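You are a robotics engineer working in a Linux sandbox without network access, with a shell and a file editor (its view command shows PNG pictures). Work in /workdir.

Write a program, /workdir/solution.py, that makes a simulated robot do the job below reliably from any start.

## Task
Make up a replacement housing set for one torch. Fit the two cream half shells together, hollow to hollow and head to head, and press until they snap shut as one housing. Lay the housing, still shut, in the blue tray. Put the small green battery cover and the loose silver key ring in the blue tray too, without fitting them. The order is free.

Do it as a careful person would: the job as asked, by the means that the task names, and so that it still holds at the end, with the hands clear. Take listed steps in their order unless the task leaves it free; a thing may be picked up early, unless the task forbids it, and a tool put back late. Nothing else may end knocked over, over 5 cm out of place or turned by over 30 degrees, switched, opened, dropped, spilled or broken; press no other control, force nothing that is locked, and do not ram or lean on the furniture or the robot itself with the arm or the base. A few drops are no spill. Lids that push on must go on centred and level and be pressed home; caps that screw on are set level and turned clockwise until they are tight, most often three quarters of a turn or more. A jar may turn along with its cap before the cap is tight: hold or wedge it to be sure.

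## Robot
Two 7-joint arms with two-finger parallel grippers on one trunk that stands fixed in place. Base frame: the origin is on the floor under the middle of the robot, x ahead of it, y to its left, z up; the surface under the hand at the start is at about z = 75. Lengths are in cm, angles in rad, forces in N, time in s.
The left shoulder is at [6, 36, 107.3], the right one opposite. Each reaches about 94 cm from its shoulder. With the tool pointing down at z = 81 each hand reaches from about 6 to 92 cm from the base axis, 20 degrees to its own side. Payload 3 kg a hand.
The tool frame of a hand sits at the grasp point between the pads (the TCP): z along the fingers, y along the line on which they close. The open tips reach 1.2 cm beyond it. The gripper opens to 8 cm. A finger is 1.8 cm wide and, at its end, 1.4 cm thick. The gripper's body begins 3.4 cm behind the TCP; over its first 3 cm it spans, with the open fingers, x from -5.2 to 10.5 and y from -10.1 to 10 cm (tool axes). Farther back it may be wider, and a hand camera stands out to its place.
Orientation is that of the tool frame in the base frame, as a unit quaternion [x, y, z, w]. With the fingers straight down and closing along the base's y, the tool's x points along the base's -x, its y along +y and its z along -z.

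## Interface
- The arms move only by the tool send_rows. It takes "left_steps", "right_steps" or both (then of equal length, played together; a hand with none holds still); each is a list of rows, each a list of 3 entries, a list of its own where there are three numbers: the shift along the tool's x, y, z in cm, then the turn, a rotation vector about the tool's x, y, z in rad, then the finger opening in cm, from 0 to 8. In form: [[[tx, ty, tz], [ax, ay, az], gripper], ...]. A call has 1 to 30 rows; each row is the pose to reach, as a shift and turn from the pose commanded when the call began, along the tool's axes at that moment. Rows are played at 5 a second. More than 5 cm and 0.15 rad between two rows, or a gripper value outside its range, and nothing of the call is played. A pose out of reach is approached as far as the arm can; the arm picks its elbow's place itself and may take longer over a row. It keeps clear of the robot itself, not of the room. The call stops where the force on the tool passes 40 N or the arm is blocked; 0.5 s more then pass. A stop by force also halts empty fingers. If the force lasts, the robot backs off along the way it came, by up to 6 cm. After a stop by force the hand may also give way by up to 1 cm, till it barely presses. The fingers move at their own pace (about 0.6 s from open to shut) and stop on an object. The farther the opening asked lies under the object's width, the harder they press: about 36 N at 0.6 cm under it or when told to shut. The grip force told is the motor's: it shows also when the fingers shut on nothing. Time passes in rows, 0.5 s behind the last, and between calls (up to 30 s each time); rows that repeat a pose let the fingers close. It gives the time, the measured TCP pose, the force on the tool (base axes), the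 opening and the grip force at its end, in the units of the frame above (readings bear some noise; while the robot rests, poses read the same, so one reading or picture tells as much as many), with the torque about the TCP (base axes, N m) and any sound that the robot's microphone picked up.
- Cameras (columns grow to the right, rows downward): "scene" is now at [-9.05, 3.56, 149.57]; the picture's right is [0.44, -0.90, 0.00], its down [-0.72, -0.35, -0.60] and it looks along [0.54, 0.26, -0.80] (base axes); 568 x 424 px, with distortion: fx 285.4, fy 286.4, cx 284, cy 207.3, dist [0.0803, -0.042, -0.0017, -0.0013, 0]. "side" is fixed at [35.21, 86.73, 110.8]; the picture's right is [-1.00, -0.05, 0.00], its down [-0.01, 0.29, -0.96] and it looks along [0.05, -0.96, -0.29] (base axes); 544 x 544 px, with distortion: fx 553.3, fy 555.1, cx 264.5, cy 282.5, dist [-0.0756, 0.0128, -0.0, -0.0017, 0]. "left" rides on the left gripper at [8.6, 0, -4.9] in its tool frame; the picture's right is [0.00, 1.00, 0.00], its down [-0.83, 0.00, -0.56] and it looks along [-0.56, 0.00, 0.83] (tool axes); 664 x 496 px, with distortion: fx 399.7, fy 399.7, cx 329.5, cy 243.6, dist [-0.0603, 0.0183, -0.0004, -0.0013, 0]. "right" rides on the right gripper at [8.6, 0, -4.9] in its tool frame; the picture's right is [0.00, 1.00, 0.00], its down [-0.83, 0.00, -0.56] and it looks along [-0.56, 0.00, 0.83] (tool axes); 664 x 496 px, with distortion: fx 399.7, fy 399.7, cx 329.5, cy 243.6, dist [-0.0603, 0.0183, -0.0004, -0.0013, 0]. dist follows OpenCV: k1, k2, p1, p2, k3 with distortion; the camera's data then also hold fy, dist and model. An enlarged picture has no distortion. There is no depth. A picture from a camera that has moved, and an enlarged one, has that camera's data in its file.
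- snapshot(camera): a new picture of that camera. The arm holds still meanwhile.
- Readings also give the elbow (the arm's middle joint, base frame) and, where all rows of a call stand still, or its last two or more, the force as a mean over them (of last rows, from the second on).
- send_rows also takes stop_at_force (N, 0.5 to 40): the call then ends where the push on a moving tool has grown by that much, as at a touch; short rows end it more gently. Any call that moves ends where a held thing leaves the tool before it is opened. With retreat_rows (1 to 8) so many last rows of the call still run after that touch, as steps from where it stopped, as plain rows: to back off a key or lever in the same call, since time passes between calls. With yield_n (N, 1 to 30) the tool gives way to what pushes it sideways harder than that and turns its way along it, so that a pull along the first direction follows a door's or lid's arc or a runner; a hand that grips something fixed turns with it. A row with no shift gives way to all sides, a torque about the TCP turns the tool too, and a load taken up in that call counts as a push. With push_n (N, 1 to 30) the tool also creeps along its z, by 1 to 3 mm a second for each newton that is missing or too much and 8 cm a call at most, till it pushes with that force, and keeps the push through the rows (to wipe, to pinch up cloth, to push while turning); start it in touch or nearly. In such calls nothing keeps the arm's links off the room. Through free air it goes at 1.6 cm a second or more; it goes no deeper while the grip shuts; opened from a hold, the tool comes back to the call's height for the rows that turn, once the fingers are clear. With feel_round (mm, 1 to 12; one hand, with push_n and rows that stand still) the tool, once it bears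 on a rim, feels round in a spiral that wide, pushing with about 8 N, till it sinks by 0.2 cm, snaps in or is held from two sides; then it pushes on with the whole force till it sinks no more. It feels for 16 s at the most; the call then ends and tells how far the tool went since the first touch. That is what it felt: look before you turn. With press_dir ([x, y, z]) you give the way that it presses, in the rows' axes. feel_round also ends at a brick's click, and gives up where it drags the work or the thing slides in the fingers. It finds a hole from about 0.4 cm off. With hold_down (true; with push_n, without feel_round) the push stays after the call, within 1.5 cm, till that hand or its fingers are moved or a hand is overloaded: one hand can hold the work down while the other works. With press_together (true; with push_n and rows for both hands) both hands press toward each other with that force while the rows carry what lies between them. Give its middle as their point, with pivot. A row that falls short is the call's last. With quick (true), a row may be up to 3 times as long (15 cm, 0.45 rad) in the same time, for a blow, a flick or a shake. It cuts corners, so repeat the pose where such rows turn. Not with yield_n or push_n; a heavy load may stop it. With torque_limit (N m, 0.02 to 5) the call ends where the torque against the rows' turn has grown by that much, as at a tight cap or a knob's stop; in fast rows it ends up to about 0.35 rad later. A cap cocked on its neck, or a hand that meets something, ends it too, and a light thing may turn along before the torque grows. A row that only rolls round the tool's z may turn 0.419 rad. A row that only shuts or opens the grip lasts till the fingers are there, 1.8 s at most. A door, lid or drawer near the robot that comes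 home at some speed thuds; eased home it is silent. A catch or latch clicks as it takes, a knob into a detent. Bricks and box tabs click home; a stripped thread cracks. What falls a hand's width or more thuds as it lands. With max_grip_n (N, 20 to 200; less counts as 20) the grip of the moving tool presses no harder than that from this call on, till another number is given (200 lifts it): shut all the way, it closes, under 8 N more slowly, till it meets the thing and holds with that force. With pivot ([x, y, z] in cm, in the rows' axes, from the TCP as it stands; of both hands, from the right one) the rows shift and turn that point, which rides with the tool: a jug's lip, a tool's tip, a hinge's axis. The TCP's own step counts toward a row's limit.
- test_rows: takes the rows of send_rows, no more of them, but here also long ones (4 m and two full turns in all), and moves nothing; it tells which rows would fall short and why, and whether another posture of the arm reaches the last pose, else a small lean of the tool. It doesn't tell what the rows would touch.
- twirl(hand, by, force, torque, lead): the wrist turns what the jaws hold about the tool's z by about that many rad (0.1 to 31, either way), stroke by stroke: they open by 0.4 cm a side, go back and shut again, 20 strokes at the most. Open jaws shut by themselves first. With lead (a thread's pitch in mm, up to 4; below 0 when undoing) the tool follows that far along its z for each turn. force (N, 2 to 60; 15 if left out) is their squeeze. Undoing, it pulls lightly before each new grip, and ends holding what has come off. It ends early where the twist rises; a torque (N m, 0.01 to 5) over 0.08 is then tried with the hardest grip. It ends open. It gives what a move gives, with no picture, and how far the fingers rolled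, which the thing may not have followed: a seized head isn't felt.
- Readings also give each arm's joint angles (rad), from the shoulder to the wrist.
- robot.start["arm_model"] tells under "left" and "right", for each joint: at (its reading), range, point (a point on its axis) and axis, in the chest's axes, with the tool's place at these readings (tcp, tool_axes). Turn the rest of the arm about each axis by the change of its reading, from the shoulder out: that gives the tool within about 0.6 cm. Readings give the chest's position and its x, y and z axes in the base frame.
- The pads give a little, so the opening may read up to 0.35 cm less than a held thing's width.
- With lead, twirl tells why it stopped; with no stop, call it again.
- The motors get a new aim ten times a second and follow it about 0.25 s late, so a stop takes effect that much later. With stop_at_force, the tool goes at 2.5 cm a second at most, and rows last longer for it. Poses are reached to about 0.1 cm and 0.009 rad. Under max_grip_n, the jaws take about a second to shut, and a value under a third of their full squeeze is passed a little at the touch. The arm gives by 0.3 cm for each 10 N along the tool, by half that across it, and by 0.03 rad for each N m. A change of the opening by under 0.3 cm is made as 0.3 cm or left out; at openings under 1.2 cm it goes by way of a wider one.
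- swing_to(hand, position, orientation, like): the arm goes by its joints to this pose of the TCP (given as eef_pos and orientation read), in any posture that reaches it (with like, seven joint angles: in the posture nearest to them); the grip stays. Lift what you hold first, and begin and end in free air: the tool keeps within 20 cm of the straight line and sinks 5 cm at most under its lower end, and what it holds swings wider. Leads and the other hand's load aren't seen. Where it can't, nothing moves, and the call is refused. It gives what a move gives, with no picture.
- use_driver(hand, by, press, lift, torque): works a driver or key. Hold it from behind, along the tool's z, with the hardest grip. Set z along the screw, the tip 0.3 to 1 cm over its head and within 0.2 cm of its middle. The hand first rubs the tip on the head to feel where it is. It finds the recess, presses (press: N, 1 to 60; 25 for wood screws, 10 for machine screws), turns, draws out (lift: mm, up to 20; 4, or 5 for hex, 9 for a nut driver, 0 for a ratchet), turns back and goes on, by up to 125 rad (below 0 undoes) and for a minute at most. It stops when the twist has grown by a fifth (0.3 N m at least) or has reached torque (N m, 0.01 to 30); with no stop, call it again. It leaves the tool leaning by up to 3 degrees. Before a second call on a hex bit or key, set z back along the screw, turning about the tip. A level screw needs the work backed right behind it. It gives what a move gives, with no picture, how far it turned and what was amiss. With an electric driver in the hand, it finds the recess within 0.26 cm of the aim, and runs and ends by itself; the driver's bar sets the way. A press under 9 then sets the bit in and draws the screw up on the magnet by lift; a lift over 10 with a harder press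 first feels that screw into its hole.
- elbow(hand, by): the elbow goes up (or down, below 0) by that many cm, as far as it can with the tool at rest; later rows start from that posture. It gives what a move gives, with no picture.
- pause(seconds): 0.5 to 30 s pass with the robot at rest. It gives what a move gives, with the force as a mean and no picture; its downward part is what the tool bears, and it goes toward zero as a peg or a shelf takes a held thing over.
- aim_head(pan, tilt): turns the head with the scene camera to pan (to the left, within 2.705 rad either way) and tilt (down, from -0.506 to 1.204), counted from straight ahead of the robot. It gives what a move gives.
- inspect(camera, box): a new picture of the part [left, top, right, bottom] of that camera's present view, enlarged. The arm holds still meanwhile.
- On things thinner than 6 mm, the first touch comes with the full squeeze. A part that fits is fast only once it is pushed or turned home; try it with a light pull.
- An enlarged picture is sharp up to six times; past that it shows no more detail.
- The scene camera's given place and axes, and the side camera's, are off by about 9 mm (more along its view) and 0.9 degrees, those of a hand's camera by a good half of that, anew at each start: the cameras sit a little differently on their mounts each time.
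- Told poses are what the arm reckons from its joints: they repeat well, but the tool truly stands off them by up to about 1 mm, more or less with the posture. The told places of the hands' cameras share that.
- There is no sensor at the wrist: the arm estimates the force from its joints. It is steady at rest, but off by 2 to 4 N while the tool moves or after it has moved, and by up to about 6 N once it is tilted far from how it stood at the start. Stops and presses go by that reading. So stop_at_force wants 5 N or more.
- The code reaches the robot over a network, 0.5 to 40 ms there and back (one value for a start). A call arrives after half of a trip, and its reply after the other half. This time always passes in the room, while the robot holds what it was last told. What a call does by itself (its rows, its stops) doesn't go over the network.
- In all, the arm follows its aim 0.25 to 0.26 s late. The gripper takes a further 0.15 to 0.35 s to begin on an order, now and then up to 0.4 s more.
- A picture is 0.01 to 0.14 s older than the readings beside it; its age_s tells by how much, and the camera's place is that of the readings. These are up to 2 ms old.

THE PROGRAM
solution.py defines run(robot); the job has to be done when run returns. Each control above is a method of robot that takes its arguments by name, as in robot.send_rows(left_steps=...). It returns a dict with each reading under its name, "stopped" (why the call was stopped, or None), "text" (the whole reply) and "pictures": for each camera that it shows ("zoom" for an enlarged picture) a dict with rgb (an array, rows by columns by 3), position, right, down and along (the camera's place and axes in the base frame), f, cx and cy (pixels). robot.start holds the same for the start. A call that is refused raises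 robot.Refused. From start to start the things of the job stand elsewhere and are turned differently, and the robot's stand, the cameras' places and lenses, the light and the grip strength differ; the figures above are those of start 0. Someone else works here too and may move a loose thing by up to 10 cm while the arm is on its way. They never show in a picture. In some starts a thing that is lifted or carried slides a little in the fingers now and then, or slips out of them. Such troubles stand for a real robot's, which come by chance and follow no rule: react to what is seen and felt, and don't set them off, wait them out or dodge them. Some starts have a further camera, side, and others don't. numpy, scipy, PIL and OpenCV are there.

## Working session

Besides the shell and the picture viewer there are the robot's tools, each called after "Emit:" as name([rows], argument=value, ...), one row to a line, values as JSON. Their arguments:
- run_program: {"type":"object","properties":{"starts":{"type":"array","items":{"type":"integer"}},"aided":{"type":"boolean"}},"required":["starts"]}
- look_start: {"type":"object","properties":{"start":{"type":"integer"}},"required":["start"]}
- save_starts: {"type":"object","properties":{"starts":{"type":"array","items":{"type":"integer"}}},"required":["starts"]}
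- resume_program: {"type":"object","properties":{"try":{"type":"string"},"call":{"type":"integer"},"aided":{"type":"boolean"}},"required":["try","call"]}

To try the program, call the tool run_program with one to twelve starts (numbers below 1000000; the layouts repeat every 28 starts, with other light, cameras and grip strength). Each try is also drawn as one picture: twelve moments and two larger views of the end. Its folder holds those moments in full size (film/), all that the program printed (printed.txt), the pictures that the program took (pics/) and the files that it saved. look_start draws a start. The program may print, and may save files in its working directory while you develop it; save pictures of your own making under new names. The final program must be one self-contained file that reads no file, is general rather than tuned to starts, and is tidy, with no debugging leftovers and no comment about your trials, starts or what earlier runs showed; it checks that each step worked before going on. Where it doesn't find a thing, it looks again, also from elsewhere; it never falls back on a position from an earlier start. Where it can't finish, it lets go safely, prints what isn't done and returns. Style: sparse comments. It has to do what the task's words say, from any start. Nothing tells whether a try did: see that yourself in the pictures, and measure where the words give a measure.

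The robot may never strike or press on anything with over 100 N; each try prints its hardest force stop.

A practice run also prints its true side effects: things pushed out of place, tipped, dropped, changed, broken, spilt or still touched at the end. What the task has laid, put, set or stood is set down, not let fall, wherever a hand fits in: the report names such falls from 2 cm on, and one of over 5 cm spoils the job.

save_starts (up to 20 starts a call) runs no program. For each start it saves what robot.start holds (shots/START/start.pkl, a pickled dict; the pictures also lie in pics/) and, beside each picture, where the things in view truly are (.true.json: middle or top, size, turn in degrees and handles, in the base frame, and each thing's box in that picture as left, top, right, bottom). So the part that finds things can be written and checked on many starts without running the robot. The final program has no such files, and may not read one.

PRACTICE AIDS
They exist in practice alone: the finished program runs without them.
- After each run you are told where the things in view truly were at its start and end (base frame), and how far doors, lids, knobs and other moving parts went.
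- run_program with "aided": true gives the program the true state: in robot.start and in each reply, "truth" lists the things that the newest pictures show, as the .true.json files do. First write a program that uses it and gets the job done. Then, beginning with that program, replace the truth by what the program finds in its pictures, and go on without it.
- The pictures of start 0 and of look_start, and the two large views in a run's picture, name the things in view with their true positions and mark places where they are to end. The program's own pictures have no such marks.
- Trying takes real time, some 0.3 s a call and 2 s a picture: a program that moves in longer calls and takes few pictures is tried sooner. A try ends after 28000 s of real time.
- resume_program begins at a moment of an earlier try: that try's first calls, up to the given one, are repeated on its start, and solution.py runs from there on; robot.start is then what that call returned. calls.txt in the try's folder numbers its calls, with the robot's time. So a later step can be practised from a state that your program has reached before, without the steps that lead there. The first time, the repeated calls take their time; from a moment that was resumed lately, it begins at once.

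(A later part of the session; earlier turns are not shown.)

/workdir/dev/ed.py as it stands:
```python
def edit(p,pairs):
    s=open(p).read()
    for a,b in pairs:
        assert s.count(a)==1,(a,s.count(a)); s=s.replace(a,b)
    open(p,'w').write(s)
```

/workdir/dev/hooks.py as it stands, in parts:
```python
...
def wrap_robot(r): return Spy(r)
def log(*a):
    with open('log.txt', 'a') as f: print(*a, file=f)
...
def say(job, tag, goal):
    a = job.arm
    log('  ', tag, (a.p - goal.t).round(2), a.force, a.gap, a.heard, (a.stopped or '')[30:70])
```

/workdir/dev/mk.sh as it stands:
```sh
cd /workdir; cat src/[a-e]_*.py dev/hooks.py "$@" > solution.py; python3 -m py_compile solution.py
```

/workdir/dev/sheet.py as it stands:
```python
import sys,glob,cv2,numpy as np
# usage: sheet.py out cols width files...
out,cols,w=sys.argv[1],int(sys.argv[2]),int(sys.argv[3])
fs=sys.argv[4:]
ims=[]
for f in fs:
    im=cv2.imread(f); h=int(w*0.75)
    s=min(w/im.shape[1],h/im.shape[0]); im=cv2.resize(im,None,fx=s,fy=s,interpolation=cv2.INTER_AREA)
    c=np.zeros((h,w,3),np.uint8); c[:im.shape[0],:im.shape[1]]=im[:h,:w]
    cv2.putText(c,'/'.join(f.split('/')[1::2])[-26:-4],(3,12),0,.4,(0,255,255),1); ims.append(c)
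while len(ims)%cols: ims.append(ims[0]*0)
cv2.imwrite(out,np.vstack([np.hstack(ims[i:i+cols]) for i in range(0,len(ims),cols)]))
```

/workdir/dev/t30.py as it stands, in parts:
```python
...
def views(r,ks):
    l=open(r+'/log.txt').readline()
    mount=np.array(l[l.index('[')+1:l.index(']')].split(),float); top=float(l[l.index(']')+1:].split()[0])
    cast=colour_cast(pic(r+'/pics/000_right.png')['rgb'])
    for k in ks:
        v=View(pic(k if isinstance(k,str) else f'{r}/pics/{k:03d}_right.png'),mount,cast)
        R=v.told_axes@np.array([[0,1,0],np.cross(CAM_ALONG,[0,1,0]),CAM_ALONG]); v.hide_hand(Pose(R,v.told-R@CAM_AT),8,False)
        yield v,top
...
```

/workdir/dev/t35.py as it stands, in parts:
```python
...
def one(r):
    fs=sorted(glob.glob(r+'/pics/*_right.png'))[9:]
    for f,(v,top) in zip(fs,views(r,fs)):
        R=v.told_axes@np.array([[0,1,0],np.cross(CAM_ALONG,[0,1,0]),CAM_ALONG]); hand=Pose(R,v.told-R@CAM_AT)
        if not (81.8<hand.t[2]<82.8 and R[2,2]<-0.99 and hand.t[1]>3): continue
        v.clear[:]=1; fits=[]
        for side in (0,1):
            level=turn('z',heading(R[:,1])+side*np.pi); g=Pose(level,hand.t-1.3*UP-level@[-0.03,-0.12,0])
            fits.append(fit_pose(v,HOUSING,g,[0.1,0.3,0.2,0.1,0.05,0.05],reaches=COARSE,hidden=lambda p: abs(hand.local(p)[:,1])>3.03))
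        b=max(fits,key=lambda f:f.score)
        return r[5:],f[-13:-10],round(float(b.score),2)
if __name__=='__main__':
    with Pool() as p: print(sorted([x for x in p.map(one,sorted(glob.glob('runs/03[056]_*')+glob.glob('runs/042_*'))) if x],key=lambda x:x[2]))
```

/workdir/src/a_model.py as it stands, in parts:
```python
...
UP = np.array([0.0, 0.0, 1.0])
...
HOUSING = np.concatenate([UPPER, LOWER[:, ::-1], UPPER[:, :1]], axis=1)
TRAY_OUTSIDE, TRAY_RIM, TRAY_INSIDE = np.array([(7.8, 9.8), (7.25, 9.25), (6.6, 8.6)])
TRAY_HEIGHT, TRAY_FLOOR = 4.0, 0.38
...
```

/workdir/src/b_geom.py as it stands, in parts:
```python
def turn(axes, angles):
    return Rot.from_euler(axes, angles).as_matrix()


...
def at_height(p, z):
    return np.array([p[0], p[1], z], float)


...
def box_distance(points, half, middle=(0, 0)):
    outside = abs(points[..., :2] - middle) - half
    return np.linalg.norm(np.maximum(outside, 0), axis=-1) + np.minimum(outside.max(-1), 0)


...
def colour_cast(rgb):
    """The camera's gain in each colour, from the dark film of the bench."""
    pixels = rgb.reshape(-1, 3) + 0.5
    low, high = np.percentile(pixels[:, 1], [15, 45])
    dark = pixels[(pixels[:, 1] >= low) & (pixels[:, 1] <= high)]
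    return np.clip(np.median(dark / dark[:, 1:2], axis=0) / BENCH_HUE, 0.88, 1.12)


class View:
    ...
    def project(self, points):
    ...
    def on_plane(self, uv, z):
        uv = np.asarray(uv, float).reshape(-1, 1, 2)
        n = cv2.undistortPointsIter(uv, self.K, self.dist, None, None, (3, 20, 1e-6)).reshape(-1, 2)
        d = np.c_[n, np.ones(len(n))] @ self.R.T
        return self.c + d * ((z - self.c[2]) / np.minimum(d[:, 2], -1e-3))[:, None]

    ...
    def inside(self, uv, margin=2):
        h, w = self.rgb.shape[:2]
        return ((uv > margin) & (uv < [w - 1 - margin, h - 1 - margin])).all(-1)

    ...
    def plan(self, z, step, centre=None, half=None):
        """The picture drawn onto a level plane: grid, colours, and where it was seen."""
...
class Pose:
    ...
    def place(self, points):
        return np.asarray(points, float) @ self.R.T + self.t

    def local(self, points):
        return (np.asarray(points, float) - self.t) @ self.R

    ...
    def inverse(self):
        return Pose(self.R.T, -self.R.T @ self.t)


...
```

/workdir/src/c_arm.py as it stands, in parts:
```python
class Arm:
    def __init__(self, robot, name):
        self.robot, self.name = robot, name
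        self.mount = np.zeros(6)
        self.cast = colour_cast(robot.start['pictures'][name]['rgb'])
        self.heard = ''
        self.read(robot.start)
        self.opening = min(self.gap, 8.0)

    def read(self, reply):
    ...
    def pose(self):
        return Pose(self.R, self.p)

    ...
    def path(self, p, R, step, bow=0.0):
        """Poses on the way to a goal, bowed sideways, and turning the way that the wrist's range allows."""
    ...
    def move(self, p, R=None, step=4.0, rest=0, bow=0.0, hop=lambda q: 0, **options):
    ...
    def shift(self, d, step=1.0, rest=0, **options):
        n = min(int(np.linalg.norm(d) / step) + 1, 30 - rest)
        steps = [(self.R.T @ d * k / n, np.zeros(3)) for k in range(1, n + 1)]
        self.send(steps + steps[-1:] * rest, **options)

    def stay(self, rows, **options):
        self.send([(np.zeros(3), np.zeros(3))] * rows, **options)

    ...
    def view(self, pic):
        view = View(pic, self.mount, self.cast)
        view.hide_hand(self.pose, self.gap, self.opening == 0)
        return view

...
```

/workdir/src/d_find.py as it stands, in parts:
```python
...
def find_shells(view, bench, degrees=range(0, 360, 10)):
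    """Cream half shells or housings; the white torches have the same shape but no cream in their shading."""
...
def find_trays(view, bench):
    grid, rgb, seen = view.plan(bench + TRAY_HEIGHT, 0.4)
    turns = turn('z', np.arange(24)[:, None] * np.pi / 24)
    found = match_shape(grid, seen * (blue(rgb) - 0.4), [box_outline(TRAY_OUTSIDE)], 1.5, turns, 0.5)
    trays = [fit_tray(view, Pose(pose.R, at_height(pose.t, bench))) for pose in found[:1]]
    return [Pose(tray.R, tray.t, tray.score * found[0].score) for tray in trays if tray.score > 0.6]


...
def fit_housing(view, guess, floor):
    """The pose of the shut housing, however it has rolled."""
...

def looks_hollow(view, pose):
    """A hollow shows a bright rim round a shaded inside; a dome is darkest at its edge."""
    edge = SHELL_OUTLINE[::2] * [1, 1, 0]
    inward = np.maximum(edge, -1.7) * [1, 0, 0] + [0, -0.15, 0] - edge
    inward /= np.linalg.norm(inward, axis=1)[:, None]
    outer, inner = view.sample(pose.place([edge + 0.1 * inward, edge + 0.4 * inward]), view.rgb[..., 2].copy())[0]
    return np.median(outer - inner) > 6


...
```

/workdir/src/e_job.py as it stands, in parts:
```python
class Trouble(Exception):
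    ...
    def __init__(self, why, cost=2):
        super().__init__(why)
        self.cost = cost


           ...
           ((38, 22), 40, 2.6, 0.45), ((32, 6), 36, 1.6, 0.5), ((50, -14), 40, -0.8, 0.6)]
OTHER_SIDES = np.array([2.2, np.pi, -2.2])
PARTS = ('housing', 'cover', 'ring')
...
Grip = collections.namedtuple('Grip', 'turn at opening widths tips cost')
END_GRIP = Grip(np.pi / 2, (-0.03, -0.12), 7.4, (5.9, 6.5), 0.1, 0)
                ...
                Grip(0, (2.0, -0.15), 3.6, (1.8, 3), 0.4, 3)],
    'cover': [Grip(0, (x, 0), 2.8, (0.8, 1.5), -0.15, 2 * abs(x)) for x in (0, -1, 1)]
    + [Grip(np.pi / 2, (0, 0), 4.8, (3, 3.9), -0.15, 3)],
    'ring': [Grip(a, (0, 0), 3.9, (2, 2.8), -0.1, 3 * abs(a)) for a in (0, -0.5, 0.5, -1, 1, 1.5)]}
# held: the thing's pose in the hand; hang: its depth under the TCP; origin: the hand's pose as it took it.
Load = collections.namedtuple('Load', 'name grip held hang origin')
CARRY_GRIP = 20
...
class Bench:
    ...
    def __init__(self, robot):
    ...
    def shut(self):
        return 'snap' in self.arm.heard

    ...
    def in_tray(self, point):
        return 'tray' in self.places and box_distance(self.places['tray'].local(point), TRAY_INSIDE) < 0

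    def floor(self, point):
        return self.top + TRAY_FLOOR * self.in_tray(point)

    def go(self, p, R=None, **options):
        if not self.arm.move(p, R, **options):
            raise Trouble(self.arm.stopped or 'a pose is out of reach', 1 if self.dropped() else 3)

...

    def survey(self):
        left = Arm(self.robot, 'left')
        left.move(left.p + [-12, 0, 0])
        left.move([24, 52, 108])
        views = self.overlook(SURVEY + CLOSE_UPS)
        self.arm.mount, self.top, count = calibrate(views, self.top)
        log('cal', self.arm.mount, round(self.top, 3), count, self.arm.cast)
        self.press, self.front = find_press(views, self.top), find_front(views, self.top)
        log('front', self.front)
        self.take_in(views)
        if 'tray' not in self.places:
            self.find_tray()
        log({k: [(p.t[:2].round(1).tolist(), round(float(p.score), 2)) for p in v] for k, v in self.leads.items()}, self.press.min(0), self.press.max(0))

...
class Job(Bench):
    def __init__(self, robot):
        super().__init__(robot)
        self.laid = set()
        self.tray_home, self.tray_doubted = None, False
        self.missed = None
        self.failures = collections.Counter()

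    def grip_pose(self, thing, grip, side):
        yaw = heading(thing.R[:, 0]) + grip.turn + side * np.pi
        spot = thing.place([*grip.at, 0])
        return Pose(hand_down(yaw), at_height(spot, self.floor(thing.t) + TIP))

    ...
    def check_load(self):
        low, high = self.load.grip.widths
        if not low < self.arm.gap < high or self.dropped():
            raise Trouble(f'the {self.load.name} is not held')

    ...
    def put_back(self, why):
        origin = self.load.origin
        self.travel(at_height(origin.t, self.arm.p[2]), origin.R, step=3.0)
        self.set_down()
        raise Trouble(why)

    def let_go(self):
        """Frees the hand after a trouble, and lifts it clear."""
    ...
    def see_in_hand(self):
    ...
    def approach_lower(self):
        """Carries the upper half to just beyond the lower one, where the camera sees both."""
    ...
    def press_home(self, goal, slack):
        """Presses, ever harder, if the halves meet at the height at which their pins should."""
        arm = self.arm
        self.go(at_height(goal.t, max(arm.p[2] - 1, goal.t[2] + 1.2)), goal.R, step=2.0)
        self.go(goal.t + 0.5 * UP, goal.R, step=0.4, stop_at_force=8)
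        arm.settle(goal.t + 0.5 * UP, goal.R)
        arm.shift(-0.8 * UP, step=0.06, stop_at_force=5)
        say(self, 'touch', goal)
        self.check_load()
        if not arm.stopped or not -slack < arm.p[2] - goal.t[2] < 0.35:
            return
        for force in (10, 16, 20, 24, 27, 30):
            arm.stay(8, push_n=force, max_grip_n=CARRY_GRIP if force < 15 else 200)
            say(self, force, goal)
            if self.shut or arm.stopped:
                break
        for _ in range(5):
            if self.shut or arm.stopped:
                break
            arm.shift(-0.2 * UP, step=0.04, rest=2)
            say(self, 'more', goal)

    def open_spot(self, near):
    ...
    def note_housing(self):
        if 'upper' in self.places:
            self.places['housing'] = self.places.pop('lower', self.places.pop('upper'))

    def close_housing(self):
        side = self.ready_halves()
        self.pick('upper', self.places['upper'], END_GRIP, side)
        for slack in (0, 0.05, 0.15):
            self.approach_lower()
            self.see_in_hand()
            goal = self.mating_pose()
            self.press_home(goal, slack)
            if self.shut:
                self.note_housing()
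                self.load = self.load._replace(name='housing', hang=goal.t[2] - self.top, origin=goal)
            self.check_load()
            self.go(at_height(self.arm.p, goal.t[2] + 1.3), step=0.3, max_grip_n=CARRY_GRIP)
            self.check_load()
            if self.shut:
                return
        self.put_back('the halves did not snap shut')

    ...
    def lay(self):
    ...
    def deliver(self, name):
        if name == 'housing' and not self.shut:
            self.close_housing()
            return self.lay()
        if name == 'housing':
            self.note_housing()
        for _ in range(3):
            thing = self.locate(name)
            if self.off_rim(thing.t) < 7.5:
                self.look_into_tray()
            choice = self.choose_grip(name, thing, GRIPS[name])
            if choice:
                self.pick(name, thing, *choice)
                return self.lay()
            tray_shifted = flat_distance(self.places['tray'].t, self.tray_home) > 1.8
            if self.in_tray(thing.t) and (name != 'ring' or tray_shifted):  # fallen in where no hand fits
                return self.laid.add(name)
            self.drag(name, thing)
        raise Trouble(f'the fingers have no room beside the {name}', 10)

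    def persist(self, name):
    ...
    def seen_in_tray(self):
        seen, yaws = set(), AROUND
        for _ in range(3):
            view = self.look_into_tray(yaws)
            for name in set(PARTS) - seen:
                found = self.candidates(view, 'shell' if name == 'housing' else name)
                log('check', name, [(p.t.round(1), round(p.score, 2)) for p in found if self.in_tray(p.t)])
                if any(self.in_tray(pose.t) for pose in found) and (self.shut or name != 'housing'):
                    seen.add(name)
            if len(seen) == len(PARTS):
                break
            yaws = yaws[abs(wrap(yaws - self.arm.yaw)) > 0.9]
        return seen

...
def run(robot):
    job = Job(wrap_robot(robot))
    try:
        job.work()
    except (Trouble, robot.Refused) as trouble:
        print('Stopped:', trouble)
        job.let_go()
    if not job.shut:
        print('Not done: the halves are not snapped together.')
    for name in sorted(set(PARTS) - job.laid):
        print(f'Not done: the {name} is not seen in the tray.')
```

```bash
cd /workdir; cat > dev/t36.py <<'E'
from dev.t30 import *
from multiprocessing import Pool
def one(r):
    fs=sorted(glob.glob(r+'/pics/*_right.png'))[-1:]
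    for f,(v,top) in zip(fs,views(r,fs)):
        c=find_shells(v,top+0.8); t=find_trays(v,top)
        c=[p for p in c if t and box_distance(t[0].local(p.t),TRAY_INSIDE)<0]
        if c: return r[9:].replace('start','')+':%.2f'%fit_housing(v,c[0],top+TRAY_FLOOR).score
if __name__=='__main__':
    with Pool() as p: print(*sorted([x for x in p.map(one,sorted(glob.glob('runs/03[056]_*')+glob.glob('runs/042_*'))) if x],key=lambda x:x[-4:]))
E
python3 -m dev.t36; grep -h "^housing" runs/0[34]*/log.txt | sed -E 's/.*\] ([0-9.]+) (\(|None).*/\1/' | sort -n | tr '\n' ' ' | cut -c1-500
```

```text
208:0.80 106:0.85 209:0.85 13:0.86 107:0.88 204:0.88 104:0.90 114:0.90 118:0.90 203:0.90 205:0.90 210:0.90 200:0.91 103:0.92 12:0.93 10:0.94 7:0.94 8:0.95 108:0.95 109:0.95 126:0.95 207:0.95 206:0.96 3:0.98 4:0.98 105:0.98 110:0.98 211:0.98 1:0.99 5:0.99 112:0.99 201:0.99 202:0.99 14:1.00
0.51 0.69 0.7 0.7 0.84 0.96 1.0 1.0 
```

```bash
cd /workdir; python3 - <<'E'
from dev.ed import edit
edit('src/d_find.py',[('''def looks_hollow(''','''def overhang(view, housing):
    """Square millimetres of cream beyond the outline that the housing has with its halves flush."""
    grid, rgb, seen = view.plan(housing.t[2], 0.1, housing.t, 4)
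    r, g, b = cv2.split(rgb)
    cream = seen & (g > 70) & (b < 0.88 * g) & (r > 0.92 * g) & (r < 1.16 * g)
    body = view.on_plane(view.project(housing.place(HOUSING.reshape(-1, 3))), housing.t[2])
    return np.sum(cKDTree(body).query(grid[cream])[0] > 0.25)


def looks_hollow(''')])
edit('dev/t36.py',[("':%.2f'%fit_housing(v,c[0],top+TRAY_FLOOR).score","':%4d'%overhang(v,fit_housing(v,c[0],top+TRAY_FLOOR))")])
E
sh dev/mk.sh; python3 -m dev.t36 | tr -s ' '
```

```text
1: 0 10: 0 12: 0 13: 0 14: 0 3: 0 4: 0 5: 0 7: 0 8: 0 103: 0 104: 0 105: 0 106: 0 108: 0 109: 0 110: 0 112: 0 114: 0 118: 0 126: 0 200: 0 201: 0 202: 0 203: 0 204: 0 205: 0 206: 0 207: 0 209: 0 210: 0 211: 0 107: 3 208: 193
```

```bash
cd /workdir; for f in runs/0[234]*/log.txt; do grep -A3 -E "^pick cover .*\] 3 [01] " $f | grep -E "^ grip|TROUBLE" | sed -E 's/.*\] \[[^]]*\] //' | cut -c1-50 | tr '\n' '|' | sed "s#^#$f #"; done; echo; grep -c "^drag cover" runs/0[34]*/log.txt | grep -v ":0" | tr '\n' ' '
```

```text
runs/023_start15/log.txt 3.48 72|runs/023_start2/log.txt 3.48 85|runs/041_start5/log.txt 3.47 182|runs/042_start211/log.txt 0.77 90|TROUBLE the cover is not held 90 [ 60.45 -17.31  7|
runs/030_start14/log.txt:2 runs/037_start13/log.txt:4 runs/037_start5/log.txt:1 runs/037_start7/log.txt:3 runs/040_start5/log.txt:2 runs/040_start7/log.txt:7 runs/041_start5/log.txt:2 runs/041_start7/log.txt:5 
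```

```bash
cd /workdir; cp -r src dev/src_v3; python3 - <<'E'
from dev.ed import edit
edit('src/e_job.py',[
("""    'cover': [Grip(0, (x, 0), 2.8, (0.8, 1.5), -0.15, 2 * abs(x)) for x in (0, -1, 1)]
    + [Grip(np.pi / 2, (0, 0), 4.8, (3, 3.9), -0.15, 3)],
""","""    'cover': [Grip(0, (x, 0), gap, (0.8, 1.5), -0.15, 2 * abs(x) + 2.8 - gap) for x in (0, -1, 1) for gap in (2.8, 1.9)],
"""),
("return 'snap' in self.arm.heard","return self.arm.heard.rfind('snap') > self.arm.heard.rfind('pop')"),
("""    def survey(self):
        left = Arm(self.robot, 'left')
        left.move(left.p + [-12, 0, 0])
        left.move([24, 52, 108])
""","""    def park_left(self):
        \"\"\"The idle hand may stand beside the press's lever, so it rises above that before it draws back.\"\"\"
        left = Arm(self.robot, 'left')
        for _ in range(3):
            if left.move(at_height(left.p, self.top + 41), step=1.0, stop_at_force=8):
                break
            left.move(left.p + [-3, 0, -1], step=1.0, stop_at_force=8)
        if not (left.move(left.p + [-12, 0, 0]) and left.move(PARKED)):
            left.move(PARKED, stop_at_force=8)
        log('left', left.p)

    def survey(self):
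        self.park_left()
"""),
("OTHER_SIDES =","PARKED = (24, 52, 108)\nOTHER_SIDES ="),
('''"""Presses, ever harder, if the halves meet at the height at which their pins should."""''',
 '''"""Presses, ever harder, as long as the halves stand at the height at which their pins meet the sockets."""'''),
("""        for force in (10, 16, 20, 24, 27, 30):
            arm.stay(8, push_n=force, max_grip_n=CARRY_GRIP if force < 15 else 200)
            say(self, force, goal)
            if self.shut or arm.stopped:
                break
        for _ in range(5):
            if self.shut or arm.stopped:
                break
            arm.shift(-0.2 * UP, step=0.04, rest=2)
            say(self, 'more', goal)
""","""        for force in (10, 13, 16, 19, 22, 25, 28, 30, 32, 34, 36, 38, 40):
            before = arm.p[2]
            if force <= 30:
                arm.stay(8, push_n=force, max_grip_n=CARRY_GRIP if force < 12 else 200)
            else:
                arm.shift(-0.2 * UP, step=0.04, rest=2)
            say(self, force, goal)
            slid_off = before - arm.p[2] > 0.14 + slack / 2
            jammed = force > 16 and arm.p[2] - goal.t[2] > 0.17 + slack
            if self.shut or arm.stopped or slid_off or jammed:
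                return
"""),
("""        if 'upper' in self.places:
            self.places['housing'] = self.places.pop('lower', self.places.pop('upper'))
""","""        if self.shut and 'upper' in self.places:
            self.places['housing'] = self.places.pop('lower', self.places.pop('upper'))
        elif not self.shut and 'housing' in self.places:
            self.places['upper'] = self.places['lower'] = self.places.pop('housing')
"""),
("""        if name == 'housing' and not self.shut:
            self.close_housing()
            return self.lay()
        if name == 'housing':
            self.note_housing()
""","""        self.note_housing()
        if name == 'housing' and not self.shut:
            self.close_housing()
            return self.lay()
"""),
("""                if any(self.in_tray(pose.t) for pose in found) and (self.shut or name != 'housing'):
                    seen.add(name)
""","""                inside = [pose for pose in found if self.in_tray(pose.t)]
                if inside and (self.shut or name != 'housing'):
                    seen.add(name)
                    if name == 'housing':
                        self.askew = overhang(view, fit_housing(view, inside[0], self.floor(inside[0].t))) > 30
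"""),
("        self.missed = None\n","        self.missed, self.askew = None, False\n"),
("""        print('Not done: the halves are not snapped together.')
""","""        print('Not done: the halves are not snapped together.')
    elif job.askew:
        print('Not done: the halves have snapped together askew.')
"""),
])
edit('dev/t30.py',[("l=open(r+'/log.txt').readline()","l=[x for x in open(r+'/log.txt') if x.startswith('cal')][0]")])
E
cat > dev/s11.py <<'E'

def run(robot):
    r = wrap_robot(robot); job = Job.__new__(Job)
    r.start['pictures'] = r.snapshot(camera='right')['pictures']
    Job.__init__(job, r); arm = job.arm
    arm.cast = colour_cast(cv2.imread('/workdir/runs/042_start208/pics/000_right.png')[..., ::-1])
    l = open('/workdir/runs/042_start208/log.txt').readline()
    arm.mount = np.array(l[l.index('[') + 1:l.index(']')].split(), float); job.top = 74.997; job.front = 26; arm.opening = 0
    job.places['tray'] = Pose(turn('z', 0.12), [44.46, 15.52, 75]); job.tray_home = job.places['tray'].t
    lower = job.places['lower'] = Pose(turn('ZYX', np.radians([-26.5, -2.5, -3.4])), [32.482, -16.176, 76.202])
    job.places['upper'] = Pose(turn('z', 1.57), [47.76, -2.96, 75])
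    hand = Pose(arm.R, [32.5, -16.19, 77.65]); held = hand.inverse() @ lower
    job.load = Load('upper', END_GRIP, held, 1.35, job.grip_pose(job.places['upper'], END_GRIP, 0))
    try:
        job.go(at_height(arm.p, hand.t[2] + 1.3), step=0.3, max_grip_n=CARRY_GRIP); job.check_load()
        job.approach_lower(); job.see_in_hand(); log('again ok', job.shut); job.put_back('test')
    except Trouble as e:
        log('T', e); job.let_go()
    job.persist('housing'); log(job.seen_in_tray(), job.askew)
E
sh dev/mk.sh dev/s11.py
```

```text
(no output)
```

Emit:
resume_program(try="runs/042_start208", call=44, aided=true)

```text
start 208: the program ran to its end; ended at 150 s after 51 calls; force stops 0; side effects: none; picture: runs/048_start208/film.png
truly, at the start (base frame, cm): lower shell middle [32.6, -16.2, 75.7], turned -26.0 degrees; blue parts tray top [44.5, 15.5, 75.3], turned 7.0 degrees; battery cover middle [55.8, -19.3, 75.2], turned 28.0 degrees; blue parts tray middle [44.5, 15.5, 77.0], turned 7.0 degrees; key ring middle [58.9, -32.0, 75.1], turned 80.0 degrees; press lever middle [63.9, 26.2, 100.2], turned to -0.0 degrees (shut 0.0, open 100.0); press ram middle [69.0, 22.0, 91.0], slid to -0.0 (shut 0.0, open 5.2); torch button middle [63.0, 36.2, 76.4], slid to -0.0 (shut 0.0, open 0.1); mating upper half middle [47.8, -3.0, 75.7], turned 90.0 degrees; screw jar middle [56.0, 41.0, 78.0], turned 90.0 degrees; torch middle [64.0, 37.0, 76.2], turned 159.0 degrees; light module middle [68.1, -27.0, 75.5], turned -96.0 degrees; torch middle [67.8, -45.2, 76.2], turned 64.0 degrees; steel parts dish middle [40.0, 47.0, 76.7], turned 90.0 degrees; light module middle [68.4, -21.1, 75.7], turned -131.0 degrees; light module middle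 [72.0, -30.9, 75.5], turned -80.0 degrees
truly, at the end (base frame, cm): lower shell middle [48.0, 13.9, 76.1], turned -83.0 degrees; blue parts tray top [44.5, 15.5, 75.3], turned 7.0 degrees; battery cover middle [55.8, -19.3, 75.2], turned 28.0 degrees; blue parts tray middle [44.5, 15.5, 77.0], turned 7.0 degrees; key ring middle [58.9, -32.0, 75.1], turned 80.0 degrees; mating upper half middle [48.4, 14.0, 77.2], turned -83.0 degrees; press lever middle [63.9, 26.2, 100.2], turned to -0.0 degrees (shut 0.0, open 100.0); press ram middle [69.0, 22.0, 91.0], slid to -0.0 (shut 0.0, open 5.2); screw jar middle [56.0, 41.0, 78.0], turned 90.0 degrees; torch middle [64.0, 37.0, 76.2], turned 159.0 degrees; steel parts dish middle [40.0, 47.0, 76.7], turned 90.0 degrees; pliers middle [39.9, 58.8, 75.8], turned 180.0 degrees; tester power slider middle [80.3, 39.9, 81.7], slid to 0.0 (shut 0.0, open 1.0); light tester middle [86.0, 37.0, 78.1], turned 90.0 degrees
truly, parts that move: press lever turns from 0 (shut) to 100 (open) degrees: -0 at the start, -0 to -0 on the way, -0 at the end; press ram slides from 0 (shut) to 52 (open) mm: -0 at the start, -0 to -0 on the way, -0 at the end; torch button slides from 0 (shut) to 1 (open) mm: -0 at the start, -0 to -0 on the way, -0 at the end; tester power slider slides from 0 (shut) to 10 (open) mm: 0 at the start, 0 to 0 on the way, 0 at the end
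```

```bash
cd /workdir; grep -v "^     " runs/048_start208/log.txt | cut -c1-130
```

```text
lower lower [ 32.594 -16.321  76.193] [-56.8  -2.4  -3.3] 0.98 ([32.8, -16.3, 75.7], -57.0, 4)
  in hand 6.26 [-0.023 -0.037  0.198] [ 0.5 -0.4  3.8] 1.0
again ok False
T stopped in row 11 (right hand): the held thing left the tool; the commanded pose is now the measured one
fit upper [42.342 -7.673 74.989] [31. -0. -0.] 1.0 ([42.3, -7.6, 75.7], 31.0, 0)
fit lower [ 32.627 -16.331  76.19 ] [-56.8  -2.5  -3.5] 0.97 ([32.8, -16.3, 75.7], -57.0, 4)
pick upper [42.269 -7.654 74.963] [31.1 -0.  -0. ] 0 0 ([42.3, -7.6, 75.7], 31.0, 0)
 touch [-0.035 -0.008  0.003] [-0.7  0.4  1.3]
 grip [-0.015  0.002  0.083] [-0.5  0.7  0.2] 6.26 22
lower lower [ 32.615 -16.315  76.208] [-56.9  -2.5  -3.4] 0.96 ([32.8, -16.3, 75.7], -57.0, 4)
  in hand 6.26 [-0.127 -0.105 -0.027] [0.6 0.1 0.5] 0.94
   touch [0.02 0.06 0.08] [ 1.4  1.3 -0.5] 6.26  : the force on the tool changed by as mu
   10 [-0.01  0.05 -0.  ] [-1.8 -0.3 10.7] 6.26  
   13 [-0.05  0.02 -0.13] [-1.5 -2.7 13.1] 6.22 heard: snap 
tray [44.46 15.52 75.  ] [ 3. -2.  0.] 99.0 ([44.5, 15.5, 77.0], 7.0, 0)
 down -0.02 [-0.7  0.8 -0.1] 6.26
tray seen [44.431 15.542 74.983] [ 7.1 -0.  -0. ] ([44.5, 15.5, 77.0], 7.0, 0)
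check cover []
check ring []
check housing [(array([48. , 13.8, 76.5]), np.float32(0.74))]
tray seen [44.43  15.538 74.977] [ 7.1 -0.  -0. ] ([44.5, 15.5, 77.0], 7.0, 0)
check cover []
check ring []
tray seen [44.453 15.529 74.977] [ 7.1 -0.   0. ] ([44.5, 15.5, 77.0], 7.0, 0)
check cover []
check ring []
{'housing'} False
```

```bash
cd /workdir; sh dev/mk.sh; cat > dev/rev.py <<'E'
import sys,glob,os,re
run=sys.argv[1]
rs=sorted(glob.glob(f'runs/{run}_start*'))
for r in rs:
    if os.path.exists(r+'/log.txt'):
        L=open(r+'/log.txt').read().splitlines()
        print(r[9:],'presses',sum(l.startswith('   touch') for l in L),'drags',[l.split()[1] for l in L if l.startswith('drag')],[l.split()[0] for l in L if 'heard' in l and l.startswith('   ')],[l for l in L if l.startswith('left')][0][5:])
os.system('python3 dev/sheet.py dev/m.png 4 330 '+' '.join(sorted(glob.glob(r+'/pics/*_right.png'))[-1] for r in rs))
E
```

```text
(no output)
```

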